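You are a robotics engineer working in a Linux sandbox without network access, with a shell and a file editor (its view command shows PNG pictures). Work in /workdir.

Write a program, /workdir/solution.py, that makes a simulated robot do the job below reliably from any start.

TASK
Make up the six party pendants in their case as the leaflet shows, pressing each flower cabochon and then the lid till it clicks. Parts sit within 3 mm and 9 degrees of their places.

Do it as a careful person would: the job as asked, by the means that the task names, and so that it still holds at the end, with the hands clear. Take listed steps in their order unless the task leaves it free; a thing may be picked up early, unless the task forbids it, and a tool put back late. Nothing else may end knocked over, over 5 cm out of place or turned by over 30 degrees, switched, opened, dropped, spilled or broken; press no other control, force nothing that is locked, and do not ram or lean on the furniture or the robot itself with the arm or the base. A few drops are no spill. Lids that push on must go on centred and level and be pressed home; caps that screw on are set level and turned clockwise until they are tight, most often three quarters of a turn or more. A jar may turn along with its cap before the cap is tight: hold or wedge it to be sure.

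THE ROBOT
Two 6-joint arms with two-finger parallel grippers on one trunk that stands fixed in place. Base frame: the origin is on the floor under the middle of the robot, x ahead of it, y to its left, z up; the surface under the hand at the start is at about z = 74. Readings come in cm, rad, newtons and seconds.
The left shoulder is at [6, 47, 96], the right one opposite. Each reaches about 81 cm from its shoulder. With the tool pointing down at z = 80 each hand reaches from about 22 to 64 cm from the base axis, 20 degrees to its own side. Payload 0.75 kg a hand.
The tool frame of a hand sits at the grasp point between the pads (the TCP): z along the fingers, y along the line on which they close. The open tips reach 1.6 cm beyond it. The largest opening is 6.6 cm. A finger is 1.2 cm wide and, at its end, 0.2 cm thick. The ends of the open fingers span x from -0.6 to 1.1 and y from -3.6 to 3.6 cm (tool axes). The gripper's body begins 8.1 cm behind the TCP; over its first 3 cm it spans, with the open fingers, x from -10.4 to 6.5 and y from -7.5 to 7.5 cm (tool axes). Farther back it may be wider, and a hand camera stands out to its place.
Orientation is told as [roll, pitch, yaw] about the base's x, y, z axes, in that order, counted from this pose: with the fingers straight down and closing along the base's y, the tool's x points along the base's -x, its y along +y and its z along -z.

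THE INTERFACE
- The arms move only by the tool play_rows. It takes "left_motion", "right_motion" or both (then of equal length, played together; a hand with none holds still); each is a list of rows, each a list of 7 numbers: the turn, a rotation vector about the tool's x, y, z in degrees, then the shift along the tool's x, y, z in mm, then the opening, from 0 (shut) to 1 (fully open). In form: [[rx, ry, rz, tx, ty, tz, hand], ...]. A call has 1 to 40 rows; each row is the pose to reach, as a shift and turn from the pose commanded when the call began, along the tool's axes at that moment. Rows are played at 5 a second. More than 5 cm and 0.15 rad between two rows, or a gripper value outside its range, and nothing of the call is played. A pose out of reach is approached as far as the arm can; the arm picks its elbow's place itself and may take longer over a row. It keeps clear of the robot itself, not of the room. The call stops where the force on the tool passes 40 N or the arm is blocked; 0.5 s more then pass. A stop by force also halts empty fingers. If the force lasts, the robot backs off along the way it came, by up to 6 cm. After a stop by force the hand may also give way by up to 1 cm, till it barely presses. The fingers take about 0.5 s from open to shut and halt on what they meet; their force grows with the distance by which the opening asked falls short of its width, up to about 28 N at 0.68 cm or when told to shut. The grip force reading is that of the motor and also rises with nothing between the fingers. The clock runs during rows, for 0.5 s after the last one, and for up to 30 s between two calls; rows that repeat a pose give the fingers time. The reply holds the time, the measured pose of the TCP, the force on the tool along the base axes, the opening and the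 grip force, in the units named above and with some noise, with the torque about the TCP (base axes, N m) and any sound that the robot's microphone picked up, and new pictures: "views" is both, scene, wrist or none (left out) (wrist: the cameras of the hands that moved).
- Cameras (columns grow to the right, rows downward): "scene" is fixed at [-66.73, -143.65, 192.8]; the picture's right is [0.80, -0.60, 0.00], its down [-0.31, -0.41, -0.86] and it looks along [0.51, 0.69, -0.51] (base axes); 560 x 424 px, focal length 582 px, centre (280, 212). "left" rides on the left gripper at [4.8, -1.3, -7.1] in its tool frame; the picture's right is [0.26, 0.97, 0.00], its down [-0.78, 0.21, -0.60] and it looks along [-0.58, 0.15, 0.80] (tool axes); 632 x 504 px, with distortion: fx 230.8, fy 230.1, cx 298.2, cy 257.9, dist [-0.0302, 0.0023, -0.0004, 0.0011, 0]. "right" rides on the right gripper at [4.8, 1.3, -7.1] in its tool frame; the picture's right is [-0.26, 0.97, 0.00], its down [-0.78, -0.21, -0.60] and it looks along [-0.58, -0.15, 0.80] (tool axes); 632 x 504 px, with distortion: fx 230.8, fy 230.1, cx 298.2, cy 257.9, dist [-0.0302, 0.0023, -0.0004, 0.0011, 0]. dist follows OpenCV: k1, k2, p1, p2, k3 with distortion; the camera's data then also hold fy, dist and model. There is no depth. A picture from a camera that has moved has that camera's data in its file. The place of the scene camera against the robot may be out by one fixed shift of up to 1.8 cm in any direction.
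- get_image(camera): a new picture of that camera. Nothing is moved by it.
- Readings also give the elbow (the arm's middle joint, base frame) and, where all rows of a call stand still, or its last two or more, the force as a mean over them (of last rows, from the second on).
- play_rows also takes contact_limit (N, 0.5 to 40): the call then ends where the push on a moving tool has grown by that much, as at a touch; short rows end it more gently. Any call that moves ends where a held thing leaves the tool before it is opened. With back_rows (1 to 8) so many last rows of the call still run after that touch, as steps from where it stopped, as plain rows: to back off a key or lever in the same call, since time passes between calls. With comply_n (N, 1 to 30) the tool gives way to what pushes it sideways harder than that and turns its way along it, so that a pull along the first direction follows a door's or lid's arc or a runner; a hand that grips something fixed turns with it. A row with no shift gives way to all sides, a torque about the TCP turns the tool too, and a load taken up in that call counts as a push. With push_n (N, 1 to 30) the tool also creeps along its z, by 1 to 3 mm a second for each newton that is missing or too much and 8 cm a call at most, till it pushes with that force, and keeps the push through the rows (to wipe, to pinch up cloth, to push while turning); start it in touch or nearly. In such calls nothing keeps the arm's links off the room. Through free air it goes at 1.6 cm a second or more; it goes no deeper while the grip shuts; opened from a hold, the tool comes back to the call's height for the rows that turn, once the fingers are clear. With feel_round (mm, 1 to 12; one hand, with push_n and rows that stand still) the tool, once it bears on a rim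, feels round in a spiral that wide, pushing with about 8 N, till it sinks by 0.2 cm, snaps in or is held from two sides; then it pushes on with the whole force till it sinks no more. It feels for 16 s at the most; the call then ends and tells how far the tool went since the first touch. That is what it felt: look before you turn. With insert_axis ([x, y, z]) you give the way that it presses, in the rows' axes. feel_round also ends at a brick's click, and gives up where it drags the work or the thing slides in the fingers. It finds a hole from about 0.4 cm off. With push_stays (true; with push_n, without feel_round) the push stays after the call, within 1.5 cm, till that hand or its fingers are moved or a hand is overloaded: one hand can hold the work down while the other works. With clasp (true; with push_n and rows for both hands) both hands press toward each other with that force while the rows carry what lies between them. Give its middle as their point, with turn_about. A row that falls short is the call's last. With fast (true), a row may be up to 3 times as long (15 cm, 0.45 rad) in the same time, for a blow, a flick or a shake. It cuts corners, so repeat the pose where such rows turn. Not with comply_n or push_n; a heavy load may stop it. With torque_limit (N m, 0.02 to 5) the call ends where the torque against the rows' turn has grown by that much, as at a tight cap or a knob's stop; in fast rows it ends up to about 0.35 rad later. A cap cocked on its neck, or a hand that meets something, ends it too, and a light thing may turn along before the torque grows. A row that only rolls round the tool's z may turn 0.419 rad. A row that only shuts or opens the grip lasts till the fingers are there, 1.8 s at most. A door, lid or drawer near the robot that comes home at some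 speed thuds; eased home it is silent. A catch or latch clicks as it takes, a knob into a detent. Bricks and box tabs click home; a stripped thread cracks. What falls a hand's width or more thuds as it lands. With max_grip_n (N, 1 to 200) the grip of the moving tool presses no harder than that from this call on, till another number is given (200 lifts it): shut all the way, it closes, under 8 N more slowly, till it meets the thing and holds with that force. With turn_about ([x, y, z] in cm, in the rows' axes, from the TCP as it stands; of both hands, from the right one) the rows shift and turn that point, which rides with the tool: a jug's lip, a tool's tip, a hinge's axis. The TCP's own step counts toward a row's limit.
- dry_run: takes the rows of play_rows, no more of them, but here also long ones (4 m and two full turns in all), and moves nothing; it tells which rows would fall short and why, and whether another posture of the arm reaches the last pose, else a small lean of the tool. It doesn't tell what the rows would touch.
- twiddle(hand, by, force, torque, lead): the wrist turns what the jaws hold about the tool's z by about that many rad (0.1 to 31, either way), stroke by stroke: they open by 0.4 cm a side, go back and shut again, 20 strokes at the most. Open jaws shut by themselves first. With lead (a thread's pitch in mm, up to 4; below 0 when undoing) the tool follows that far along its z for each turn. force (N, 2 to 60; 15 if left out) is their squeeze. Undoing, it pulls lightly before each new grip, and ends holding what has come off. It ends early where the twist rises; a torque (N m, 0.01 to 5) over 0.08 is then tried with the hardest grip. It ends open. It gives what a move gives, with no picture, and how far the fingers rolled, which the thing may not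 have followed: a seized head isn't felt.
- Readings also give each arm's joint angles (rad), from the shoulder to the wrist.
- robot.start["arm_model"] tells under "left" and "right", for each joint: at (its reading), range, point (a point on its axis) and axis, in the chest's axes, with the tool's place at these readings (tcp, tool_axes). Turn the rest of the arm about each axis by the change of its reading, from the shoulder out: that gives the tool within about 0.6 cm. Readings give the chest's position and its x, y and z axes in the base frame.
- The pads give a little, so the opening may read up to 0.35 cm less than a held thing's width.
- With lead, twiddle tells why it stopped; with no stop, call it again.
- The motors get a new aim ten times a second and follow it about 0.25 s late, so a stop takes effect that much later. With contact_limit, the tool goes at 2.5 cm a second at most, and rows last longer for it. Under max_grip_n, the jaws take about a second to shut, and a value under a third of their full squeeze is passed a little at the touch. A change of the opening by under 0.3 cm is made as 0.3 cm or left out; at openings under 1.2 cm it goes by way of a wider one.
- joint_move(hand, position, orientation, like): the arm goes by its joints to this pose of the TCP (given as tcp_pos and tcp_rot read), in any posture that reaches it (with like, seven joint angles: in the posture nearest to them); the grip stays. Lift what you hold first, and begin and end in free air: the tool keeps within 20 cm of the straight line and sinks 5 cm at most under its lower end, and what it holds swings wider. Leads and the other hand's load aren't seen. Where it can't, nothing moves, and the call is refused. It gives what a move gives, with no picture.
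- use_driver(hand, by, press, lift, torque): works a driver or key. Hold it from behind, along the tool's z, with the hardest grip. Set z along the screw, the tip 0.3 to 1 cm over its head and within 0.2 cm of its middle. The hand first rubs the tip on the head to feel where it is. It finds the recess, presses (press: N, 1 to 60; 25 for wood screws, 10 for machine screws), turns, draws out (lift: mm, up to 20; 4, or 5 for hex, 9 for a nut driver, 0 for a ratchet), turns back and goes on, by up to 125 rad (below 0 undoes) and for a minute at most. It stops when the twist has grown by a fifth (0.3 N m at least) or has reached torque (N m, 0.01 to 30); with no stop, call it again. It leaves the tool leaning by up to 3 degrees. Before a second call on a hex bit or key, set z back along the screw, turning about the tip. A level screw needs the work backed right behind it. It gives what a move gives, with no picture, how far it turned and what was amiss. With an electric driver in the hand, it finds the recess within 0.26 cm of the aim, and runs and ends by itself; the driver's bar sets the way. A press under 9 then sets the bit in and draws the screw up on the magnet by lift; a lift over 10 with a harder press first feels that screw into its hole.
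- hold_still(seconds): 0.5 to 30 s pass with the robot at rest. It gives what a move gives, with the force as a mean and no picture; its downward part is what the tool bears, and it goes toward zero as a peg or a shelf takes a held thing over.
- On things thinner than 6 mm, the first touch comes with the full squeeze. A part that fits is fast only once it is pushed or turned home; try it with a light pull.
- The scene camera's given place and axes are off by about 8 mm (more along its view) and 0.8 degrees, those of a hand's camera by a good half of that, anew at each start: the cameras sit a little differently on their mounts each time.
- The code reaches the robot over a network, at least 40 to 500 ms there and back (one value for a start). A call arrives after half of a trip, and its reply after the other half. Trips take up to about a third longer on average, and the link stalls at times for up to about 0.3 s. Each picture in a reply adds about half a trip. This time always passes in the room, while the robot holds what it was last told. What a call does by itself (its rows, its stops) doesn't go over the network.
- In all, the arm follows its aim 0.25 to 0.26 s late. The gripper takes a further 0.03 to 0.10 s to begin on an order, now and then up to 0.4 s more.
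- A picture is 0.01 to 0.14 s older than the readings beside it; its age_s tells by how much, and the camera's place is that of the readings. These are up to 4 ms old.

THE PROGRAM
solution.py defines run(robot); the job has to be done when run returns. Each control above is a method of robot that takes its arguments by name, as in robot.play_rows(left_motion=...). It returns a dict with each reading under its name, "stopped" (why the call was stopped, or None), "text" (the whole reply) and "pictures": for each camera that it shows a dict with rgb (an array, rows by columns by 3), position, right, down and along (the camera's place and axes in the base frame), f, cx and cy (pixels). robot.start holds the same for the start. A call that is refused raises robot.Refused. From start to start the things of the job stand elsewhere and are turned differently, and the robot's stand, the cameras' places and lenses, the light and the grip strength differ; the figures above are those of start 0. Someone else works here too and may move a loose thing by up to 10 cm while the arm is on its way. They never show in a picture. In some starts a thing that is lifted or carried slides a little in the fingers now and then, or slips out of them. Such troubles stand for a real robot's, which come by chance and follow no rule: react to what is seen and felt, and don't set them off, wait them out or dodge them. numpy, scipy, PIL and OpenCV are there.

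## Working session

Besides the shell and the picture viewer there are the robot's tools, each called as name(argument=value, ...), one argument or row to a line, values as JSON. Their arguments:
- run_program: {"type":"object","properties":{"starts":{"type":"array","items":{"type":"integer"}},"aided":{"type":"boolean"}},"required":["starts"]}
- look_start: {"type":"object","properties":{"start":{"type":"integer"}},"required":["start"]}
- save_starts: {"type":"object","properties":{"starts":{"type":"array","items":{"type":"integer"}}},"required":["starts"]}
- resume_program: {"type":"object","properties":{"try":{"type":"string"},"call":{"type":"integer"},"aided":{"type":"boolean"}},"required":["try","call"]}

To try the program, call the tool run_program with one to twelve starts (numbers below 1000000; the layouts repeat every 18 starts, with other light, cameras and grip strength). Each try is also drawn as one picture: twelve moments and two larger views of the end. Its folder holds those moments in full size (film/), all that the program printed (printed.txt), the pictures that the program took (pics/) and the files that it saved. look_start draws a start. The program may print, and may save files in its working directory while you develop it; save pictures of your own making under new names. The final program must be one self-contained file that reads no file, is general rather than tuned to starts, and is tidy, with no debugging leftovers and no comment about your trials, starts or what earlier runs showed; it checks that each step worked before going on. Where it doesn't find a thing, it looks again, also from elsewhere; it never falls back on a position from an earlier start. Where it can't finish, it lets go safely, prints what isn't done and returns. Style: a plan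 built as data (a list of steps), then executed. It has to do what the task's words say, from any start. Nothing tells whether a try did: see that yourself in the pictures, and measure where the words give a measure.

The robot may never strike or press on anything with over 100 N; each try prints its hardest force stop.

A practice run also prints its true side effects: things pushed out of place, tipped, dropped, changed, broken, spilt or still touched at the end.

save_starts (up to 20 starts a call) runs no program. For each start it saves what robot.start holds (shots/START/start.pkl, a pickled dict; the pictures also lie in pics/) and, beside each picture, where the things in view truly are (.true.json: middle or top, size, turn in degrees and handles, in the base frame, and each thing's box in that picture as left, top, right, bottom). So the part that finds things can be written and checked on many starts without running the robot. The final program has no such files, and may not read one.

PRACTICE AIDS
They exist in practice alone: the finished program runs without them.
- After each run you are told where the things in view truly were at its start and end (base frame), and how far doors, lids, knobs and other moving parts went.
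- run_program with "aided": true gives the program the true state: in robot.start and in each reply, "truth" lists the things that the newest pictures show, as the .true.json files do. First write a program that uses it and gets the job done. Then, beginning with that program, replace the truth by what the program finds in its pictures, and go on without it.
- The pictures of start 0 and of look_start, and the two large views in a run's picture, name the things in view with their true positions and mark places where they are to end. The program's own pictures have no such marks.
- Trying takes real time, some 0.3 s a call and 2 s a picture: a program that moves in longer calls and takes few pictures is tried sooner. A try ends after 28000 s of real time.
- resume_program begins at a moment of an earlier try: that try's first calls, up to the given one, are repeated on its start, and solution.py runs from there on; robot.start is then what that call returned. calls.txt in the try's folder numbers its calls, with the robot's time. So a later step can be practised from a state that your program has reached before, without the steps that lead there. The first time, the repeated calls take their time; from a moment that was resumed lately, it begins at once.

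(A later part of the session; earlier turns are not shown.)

run_program(
  starts=[37,40,41,43,45,46,52],
  aided=true,
)

```text
start 37: the program ran to its end; ended at 1713 s after 851 calls; force stops 0; side effects: none; picture: runs/023_start37/film.png
truly, at the start (base frame, cm): round pendant setting middle [34.0, 29.3, 75.5], turned 137.0 degrees; square pendant setting middle [28.8, 36.7, 75.5], turned -115.0 degrees; teardrop pendant setting middle [28.9, 12.5, 75.5], turned -113.0 degrees; hexagon pendant setting middle [59.0, 6.1, 75.2], turned 157.0 degrees; oval pendant setting middle [58.8, 19.2, 75.4], turned 56.0 degrees; triangle pendant setting middle [45.7, 26.6, 75.5], turned 84.0 degrees; red flower cabochon middle [49.1, -25.2, 75.7], turned -45.0 degrees; yellow flower cabochon middle [31.1, -29.1, 75.7], turned 114.0 degrees; blue flower cabochon middle [27.0, -16.9, 74.6], turned 7.0 degrees; pink flower cabochon middle [55.1, -7.0, 75.7], turned -4.0 degrees; purple flower cabochon middle [35.3, -19.4, 75.7], turned 44.0 degrees; green flower cabochon middle [27.3, -2.8, 74.6], turned -137.0 degrees; clear pendant case lid middle [36.0, 4.0, 76.2], turned -90.0 degrees; long pendant case middle [47.0, 4.0, 75.8], turned -90.0 degrees; teal project board middle [43.5, 4.0, 74.5], turned -90.0 degrees
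truly, at the end (base frame, cm): round pendant setting middle [46.6, 18.0, 76.3], turned -90.0 degrees; square pendant setting middle [46.7, 12.4, 76.3], turned -90.0 degrees; teardrop pendant setting middle [46.6, 6.8, 76.3], turned -90.0 degrees; hexagon pendant setting middle [46.6, 1.1, 76.3], turned -89.0 degrees; oval pendant setting middle [46.6, -4.5, 76.3], turned -92.0 degrees; triangle pendant setting middle [46.6, -10.1, 76.3], turned -90.0 degrees; red flower cabochon middle [46.3, 18.0, 76.8], turned -175.0 degrees; yellow flower cabochon middle [46.4, 12.4, 76.8], turned -1.0 degrees; blue flower cabochon middle [46.3, 6.8, 76.8], turned -88.0 degrees; pink flower cabochon middle [46.3, 1.1, 76.8], turned 30.0 degrees; purple flower cabochon middle [46.3, -4.5, 76.8], turned -91.0 degrees; green flower cabochon middle [46.3, -10.1, 76.8], turned -90.0 degrees; clear pendant case lid middle [46.7, 3.9, 76.8], turned -90.0 degrees
All six pendants are made up and the case is shut.

start 40: the program ran to its end; ended at 2856 s after 1487 calls; force stops 7, the hardest at 42 N; side effects: none; picture: runs/023_start40/film.png
truly, at the start (base frame, cm): round pendant setting middle [56.5, 14.5, 75.5], turned 5.0 degrees; square pendant setting middle [33.2, 25.2, 75.5], turned 107.0 degrees; teardrop pendant setting middle [28.7, 16.8, 75.5], turned 166.0 degrees; hexagon pendant setting middle [44.8, 36.5, 75.5], turned 164.0 degrees; oval pendant setting middle [26.1, 5.8, 74.4], turned 176.0 degrees; triangle pendant setting middle [51.5, 34.2, 75.5], turned 19.0 degrees; red flower cabochon middle [32.3, -29.7, 75.7], turned -167.0 degrees; yellow flower cabochon middle [31.2, -34.5, 74.6], turned 179.0 degrees; blue flower cabochon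 middle [28.7, -19.1, 75.7], turned -6.0 degrees; pink flower cabochon middle [55.2, -14.6, 75.7], turned -62.0 degrees; purple flower cabochon middle [45.3, -30.7, 75.3], turned -165.0 degrees; green flower cabochon middle [58.8, -24.8, 75.6], turned 116.0 degrees; clear pendant case lid middle [36.0, 4.0, 76.2], turned -90.0 degrees; teal project board middle [43.5, 4.0, 74.5], turned -90.0 degrees; long pendant case middle [47.0, 4.0, 75.8], turned -90.0 degrees
truly, at the end (base frame, cm): round pendant setting middle [46.2, 16.2, 76.3], turned -93.0 degrees; square pendant setting middle [45.9, 10.6, 76.3], turned -94.0 degrees; teardrop pendant setting middle [45.6, 5.0, 76.3], turned -94.0 degrees; hexagon pendant setting middle [45.3, -0.6, 76.3], turned -94.0 degrees; oval pendant setting middle [44.9, -6.2, 76.3], turned -93.0 degrees; triangle pendant setting middle [44.6, -11.9, 76.3], turned -95.0 degrees; red flower cabochon middle [46.0, 16.2, 76.8], turned -132.0 degrees; yellow flower cabochon middle [45.6, 10.6, 76.8], turned 174.0 degrees; blue flower cabochon middle [45.3, 5.0, 76.8], turned -93.0 degrees; pink flower cabochon middle [45.0, -0.6, 76.8], turned -34.0 degrees; purple flower cabochon middle [44.7, -6.2, 76.8], turned 87.0 degrees; green flower cabochon middle [43.8, -11.5, 76.8], turned -154.0 degrees; clear pendant case lid middle [35.7, 4.0, 76.2], turned -90.0 degrees
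Not done (it failed too often): press the green cabochon hom

start 41: the program ran to its end; ended at 1545 s after 958 calls; force stops 1, the hardest at 40 N; side effects: none; picture: runs/023_start41/film.png
truly, at the start (base frame, cm): round pendant setting middle [34.3, 19.2, 75.5], turned 108.0 degrees; square pendant setting middle [33.9, 40.1, 75.5], turned 38.0 degrees; teardrop pendant setting middle [62.9, 2.5, 75.5], turned 169.0 degrees; hexagon pendant setting middle [33.9, 8.9, 75.5], turned 114.0 degrees; oval pendant setting middle [61.4, 8.2, 75.5], turned -178.0 degrees; triangle pendant setting middle [62.4, 18.6, 75.5], turned -167.0 degrees; red flower cabochon middle [57.2, -28.6, 74.6], turned 94.0 degrees; yellow flower cabochon middle [34.9, -25.9, 75.2], turned 84.0 degrees; blue flower cabochon middle [63.4, -23.4, 75.7], turned 14.0 degrees; pink flower cabochon middle [55.2, -13.1, 75.7], turned 94.0 degrees; purple flower cabochon middle [42.7, -21.5, 75.7], turned -43.0 degrees; green flower cabochon middle [61.4, -7.8, 75.7], turned 149.0 degrees; clear pendant case lid middle [41.0, 9.0, 76.2], turned -90.0 degrees; teal project board middle [48.5, 9.0, 74.5], turned -90.0 degrees; long pendant case middle [52.0, 9.0, 75.8], turned -90.0 degrees
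truly, at the end (base frame, cm): round pendant setting middle [51.6, 22.4, 76.3], turned -90.0 degrees; square pendant setting middle [51.5, 16.8, 76.3], turned -90.0 degrees; teardrop pendant setting middle [51.5, 11.2, 76.3], turned -90.0 degrees; hexagon pendant setting middle [51.5, 5.7, 76.3], turned -90.0 degrees; oval pendant setting middle [51.4, 0.0, 76.3], turned -86.0 degrees; triangle pendant setting middle [51.3, -5.6, 76.3], turned -89.0 degrees; red flower cabochon middle [51.3, 22.4, 76.8], turned -43.0 degrees; yellow flower cabochon middle [51.2, 16.8, 76.8], turned 88.0 degrees; blue flower cabochon middle [51.2, 11.1, 76.8], turned -92.0 degrees; pink flower cabochon middle [51.2, 5.7, 76.8], turned 30.0 degrees; purple flower cabochon middle [51.2, -0.1, 76.8], turned 94.0 degrees; green flower cabochon middle [50.5, -5.9, 76.8], turned 151.0 degrees; clear pendant case lid middle [51.5, 8.4, 76.8], turned -90.0 degrees; teal project board middle [48.5, 9.0, 74.5], turned -90.0 degrees
All six pendants are made up and the case is shut.

start 43: the program ran to its end; ended at 1509 s after 946 calls; force stops 0; side effects: none; picture: runs/023_start43/film.png
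truly, at the start (base frame, cm): round pendant setting middle [52.8, 36.0, 75.5], turned 156.0 degrees; square pendant setting middle [35.0, 33.8, 75.5], turned -75.0 degrees; teardrop pendant setting middle [59.6, 17.6, 75.5], turned -147.0 degrees; hexagon pendant setting middle [32.4, 23.9, 75.0], turned -174.0 degrees; oval pendant setting middle [44.9, 24.7, 75.5], turned -79.0 degrees; triangle pendant setting middle [61.1, 27.3, 75.5], turned -1.0 degrees; red flower cabochon middle [45.6, -33.3, 74.6], turned 140.0 degrees; yellow flower cabochon middle [53.6, -35.1, 74.6], turned -92.0 degrees; blue flower cabochon middle [34.3, -15.7, 75.7], turned -126.0 degrees; pink flower cabochon middle [60.5, -31.4, 75.1], turned 6.0 degrees; purple flower cabochon middle [36.9, -34.6, 74.6], turned -24.0 degrees; green flower cabochon middle [62.9, 7.3, 75.7], turned 83.0 degrees; clear pendant case lid middle [41.0, 4.0, 76.2], turned -90.0 degrees; teal project board middle [48.5, 4.0, 74.5], turned -90.0 degrees; long pendant case middle [52.0, 4.0, 75.8], turned -90.0 degrees
truly, at the end (base frame, cm): round pendant setting middle [50.4, 17.5, 76.3], turned -89.0 degrees; square pendant setting middle [50.4, 11.9, 76.3], turned -89.0 degrees; teardrop pendant setting middle [50.6, 6.3, 76.3], turned -88.0 degrees; hexagon pendant setting middle [50.5, 0.6, 76.3], turned -90.0 degrees; oval pendant setting middle [50.7, -4.9, 76.3], turned -89.0 degrees; triangle pendant setting middle [50.7, -10.6, 76.3], turned -89.0 degrees; red flower cabochon middle [50.1, 17.5, 76.8], turned -111.0 degrees; yellow flower cabochon middle [50.1, 11.9, 76.8], turned -89.0 degrees; blue flower cabochon middle [50.3, 6.3, 76.8], turned -85.0 degrees; pink flower cabochon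 middle [50.3, 0.6, 76.8], turned 150.0 degrees; purple flower cabochon middle [50.4, -4.9, 76.8], turned 93.0 degrees; green flower cabochon middle [49.9, -10.9, 76.8], turned 151.0 degrees; clear pendant case lid middle [50.5, 3.5, 76.8], turned -89.0 degrees
All six pendants are made up and the case is shut.

start 45: the program ran to its end; ended at 1629 s after 869 calls; force stops 0; side effects: none; picture: runs/023_start45/film.png
truly, at the start (base frame, cm): round pendant setting middle [47.9, 40.9, 75.5], turned -112.0 degrees; square pendant setting middle [28.7, 24.6, 75.5], turned 25.0 degrees; teardrop pendant setting middle [36.7, 31.4, 75.5], turned -54.0 degrees; hexagon pendant setting middle [55.5, 16.5, 75.5], turned -110.0 degrees; oval pendant setting middle [27.7, 37.3, 75.0], turned -8.0 degrees; triangle pendant setting middle [56.4, 24.6, 75.5], turned 132.0 degrees; red flower cabochon middle [45.3, -30.1, 74.6], turned 100.0 degrees; yellow flower cabochon middle [52.9, -29.9, 74.6], turned 125.0 degrees; blue flower cabochon middle [57.5, -0.7, 75.7], turned 139.0 degrees; pink flower cabochon middle [58.0, -24.4, 75.7], turned -123.0 degrees; purple flower cabochon middle [35.0, -17.1, 75.7], turned 57.0 degrees; green flower cabochon middle [27.6, 4.3, 75.2], turned -85.0 degrees; clear pendant case lid middle [36.0, 9.0, 76.2], turned -90.0 degrees; long pendant case middle [47.0, 9.0, 75.8], turned -90.0 degrees; teal project board middle [43.5, 9.0, 74.5], turned -90.0 degrees
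truly, at the end (base frame, cm): teardrop pendant setting middle [46.7, 11.8, 76.3], turned -90.0 degrees; hexagon pendant setting middle [46.7, 6.3, 76.3], turned -89.0 degrees; oval pendant setting middle [46.7, 0.7, 76.3], turned -91.0 degrees; triangle pendant setting middle [46.8, -4.9, 76.3], turned -90.0 degrees; blue flower cabochon middle [46.4, 11.8, 76.8], turned -89.0 degrees; pink flower cabochon middle [46.4, 6.3, 76.8], turned 150.0 degrees; purple flower cabochon middle [46.4, 0.7, 76.8], turned -93.0 degrees; green flower cabochon middle [46.5, -4.9, 76.8], turned -89.0 degrees; clear pendant case lid middle [46.8, 9.0, 76.8], turned 90.0 degrees; teal project board middle [43.5, 9.0, 74.5], turned -90.0 degrees; long pendant case middle [46.8, 9.0, 75.8], turned -90.0 degrees
All six pendants are made up and the case is shut.

start 46: the program ran to its end; ended at 1397 s after 778 calls; force stops 0; side effects: none; picture: runs/023_start46/film.png
truly, at the start (base frame, cm): round pendant setting middle [48.1, 42.4, 75.5], turned 128.0 degrees; square pendant setting middle [34.3, 29.7, 75.5], turned -89.0 degrees; teardrop pendant setting middle [62.0, 17.1, 75.5], turned -43.0 degrees; hexagon pendant setting middle [60.6, 28.9, 75.5], turned -177.0 degrees; oval pendant setting middle [39.7, 36.5, 75.5], turned -78.0 degrees; triangle pendant setting middle [53.2, 32.3, 75.5], turned 12.0 degrees; red flower cabochon middle [36.9, -29.2, 74.6], turned 155.0 degrees; yellow flower cabochon middle [36.2, -16.3, 75.7], turned 4.0 degrees; blue flower cabochon middle [51.4, -11.5, 75.7], turned -70.0 degrees; pink flower cabochon middle [32.8, 11.7, 75.2], turned -67.0 degrees; purple flower cabochon middle [51.4, -28.9, 74.6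], turned -25.0 degrees; green flower cabochon middle [64.8, -8.7, 74.9], turned -148.0 degrees; clear pendant case lid middle [41.0, 9.0, 76.2], turned -90.0 degrees; teal project board middle [48.5, 9.0, 74.5], turned -90.0 degrees; long pendant case middle [52.0, 9.0, 75.8], turned -90.0 degrees
truly, at the end (base frame, cm): round pendant setting middle [51.8, 23.1, 76.3], turned -90.0 degrees; square pendant setting middle [51.8, 17.5, 76.3], turned -90.0 degrees; teardrop pendant setting middle [51.8, 11.8, 76.3], turned -89.0 degrees; hexagon pendant setting middle [51.8, 6.3, 76.3], turned -89.0 degrees; oval pendant setting middle [51.9, 0.7, 76.3], turned -89.0 degrees; triangle pendant setting middle [51.8, -5.0, 76.3], turned -90.0 degrees; red flower cabochon middle [51.5, 23.1, 76.8], turned -128.0 degrees; yellow flower cabochon middle [51.5, 17.5, 76.8], turned 88.0 degrees; blue flower cabochon middle [51.5, 11.8, 76.8], turned -89.0 degrees; pink flower cabochon middle [51.5, 6.3, 76.8], turned 91.0 degrees; purple flower cabochon middle [51.6, 0.7, 76.8], turned -91.0 degrees; green flower cabochon middle [51.0, -4.7, 76.8], turned 30.0 degrees; clear pendant case lid middle [51.8, 9.0, 76.8], turned -90.0 degrees; teal project board middle [48.5, 9.0, 74.5], turned -90.0 degrees; long pendant case middle [51.8, 9.0, 75.8], turned -90.0 degrees
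All six pendants are made up and the case is shut.

start 52: the program ran to its end; ended at 1759 s after 931 calls; force stops 2, the hardest at 40 N; side effects: none; picture: runs/023_start52/film.png
truly, at the start (base frame, cm): round pendant setting middle [37.5, 17.7, 75.0], turned 179.0 degrees; square pendant setting middle [64.9, 20.2, 75.5], turned 61.0 degrees; teardrop pendant setting middle [39.4, 24.0, 75.5], turned -91.0 degrees; hexagon pendant setting middle [52.6, 35.6, 75.5], turned 20.0 degrees; triangle pendant setting middle [69.2, 30.8, 75.0], turned -40.0 degrees; red flower cabochon middle [58.9, -28.5, 75.7], turned -57.0 degrees; yellow flower cabochon middle [39.7, -31.8, 74.6], turned -73.0 degrees; blue flower cabochon middle [59.5, -17.8, 75.7], turned -48.0 degrees; pink flower cabochon middle [38.7, -12.5, 75.7], turned -16.0 degrees; purple flower cabochon middle [50.4, -35.0, 74.6], turned 58.0 degrees; green flower cabochon middle [70.2, -21.3, 74.9], turned -47.0 degrees; clear pendant case lid middle [46.0, 4.0, 76.2], turned -90.0 degrees; teal project board middle [53.5, 4.0, 74.5], turned -90.0 degrees; long pendant case middle [57.0, 4.0, 75.8], turned -90.0 degrees
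truly, at the end (base frame, cm): square pendant setting middle [56.4, 12.6, 76.3], turned -91.0 degrees; teardrop pendant setting middle [56.3, 7.0, 76.3], turned -89.0 degrees; hexagon pendant setting middle [56.4, 1.4, 76.3], turned -90.0 degrees; oval pendant setting middle [56.4, -4.3, 76.3], turned -91.0 degrees; triangle pendant setting middle [56.3, -9.9, 76.3], turned -89.0 degrees; red flower cabochon middle [56.2, 18.1, 76.8], turned 6.0 degrees; yellow flower cabochon middle [56.1, 12.6, 76.8], turned 179.0 degrees; blue flower cabochon middle [56.0, 7.0, 76.8], turned -88.0 degrees; pink flower cabochon middle [56.1, 1.4, 76.8], turned -31.0 degrees; purple flower cabochon middle [56.1, -4.3, 76.8], turned -94.0 degrees; green flower cabochon middle [55.6, -9.6, 76.8], turned 32.0 degrees; clear pendant case lid middle [56.3, 4.2, 76.8], turned -90.0 degrees
All six pendants are made up and the case is shut.
```

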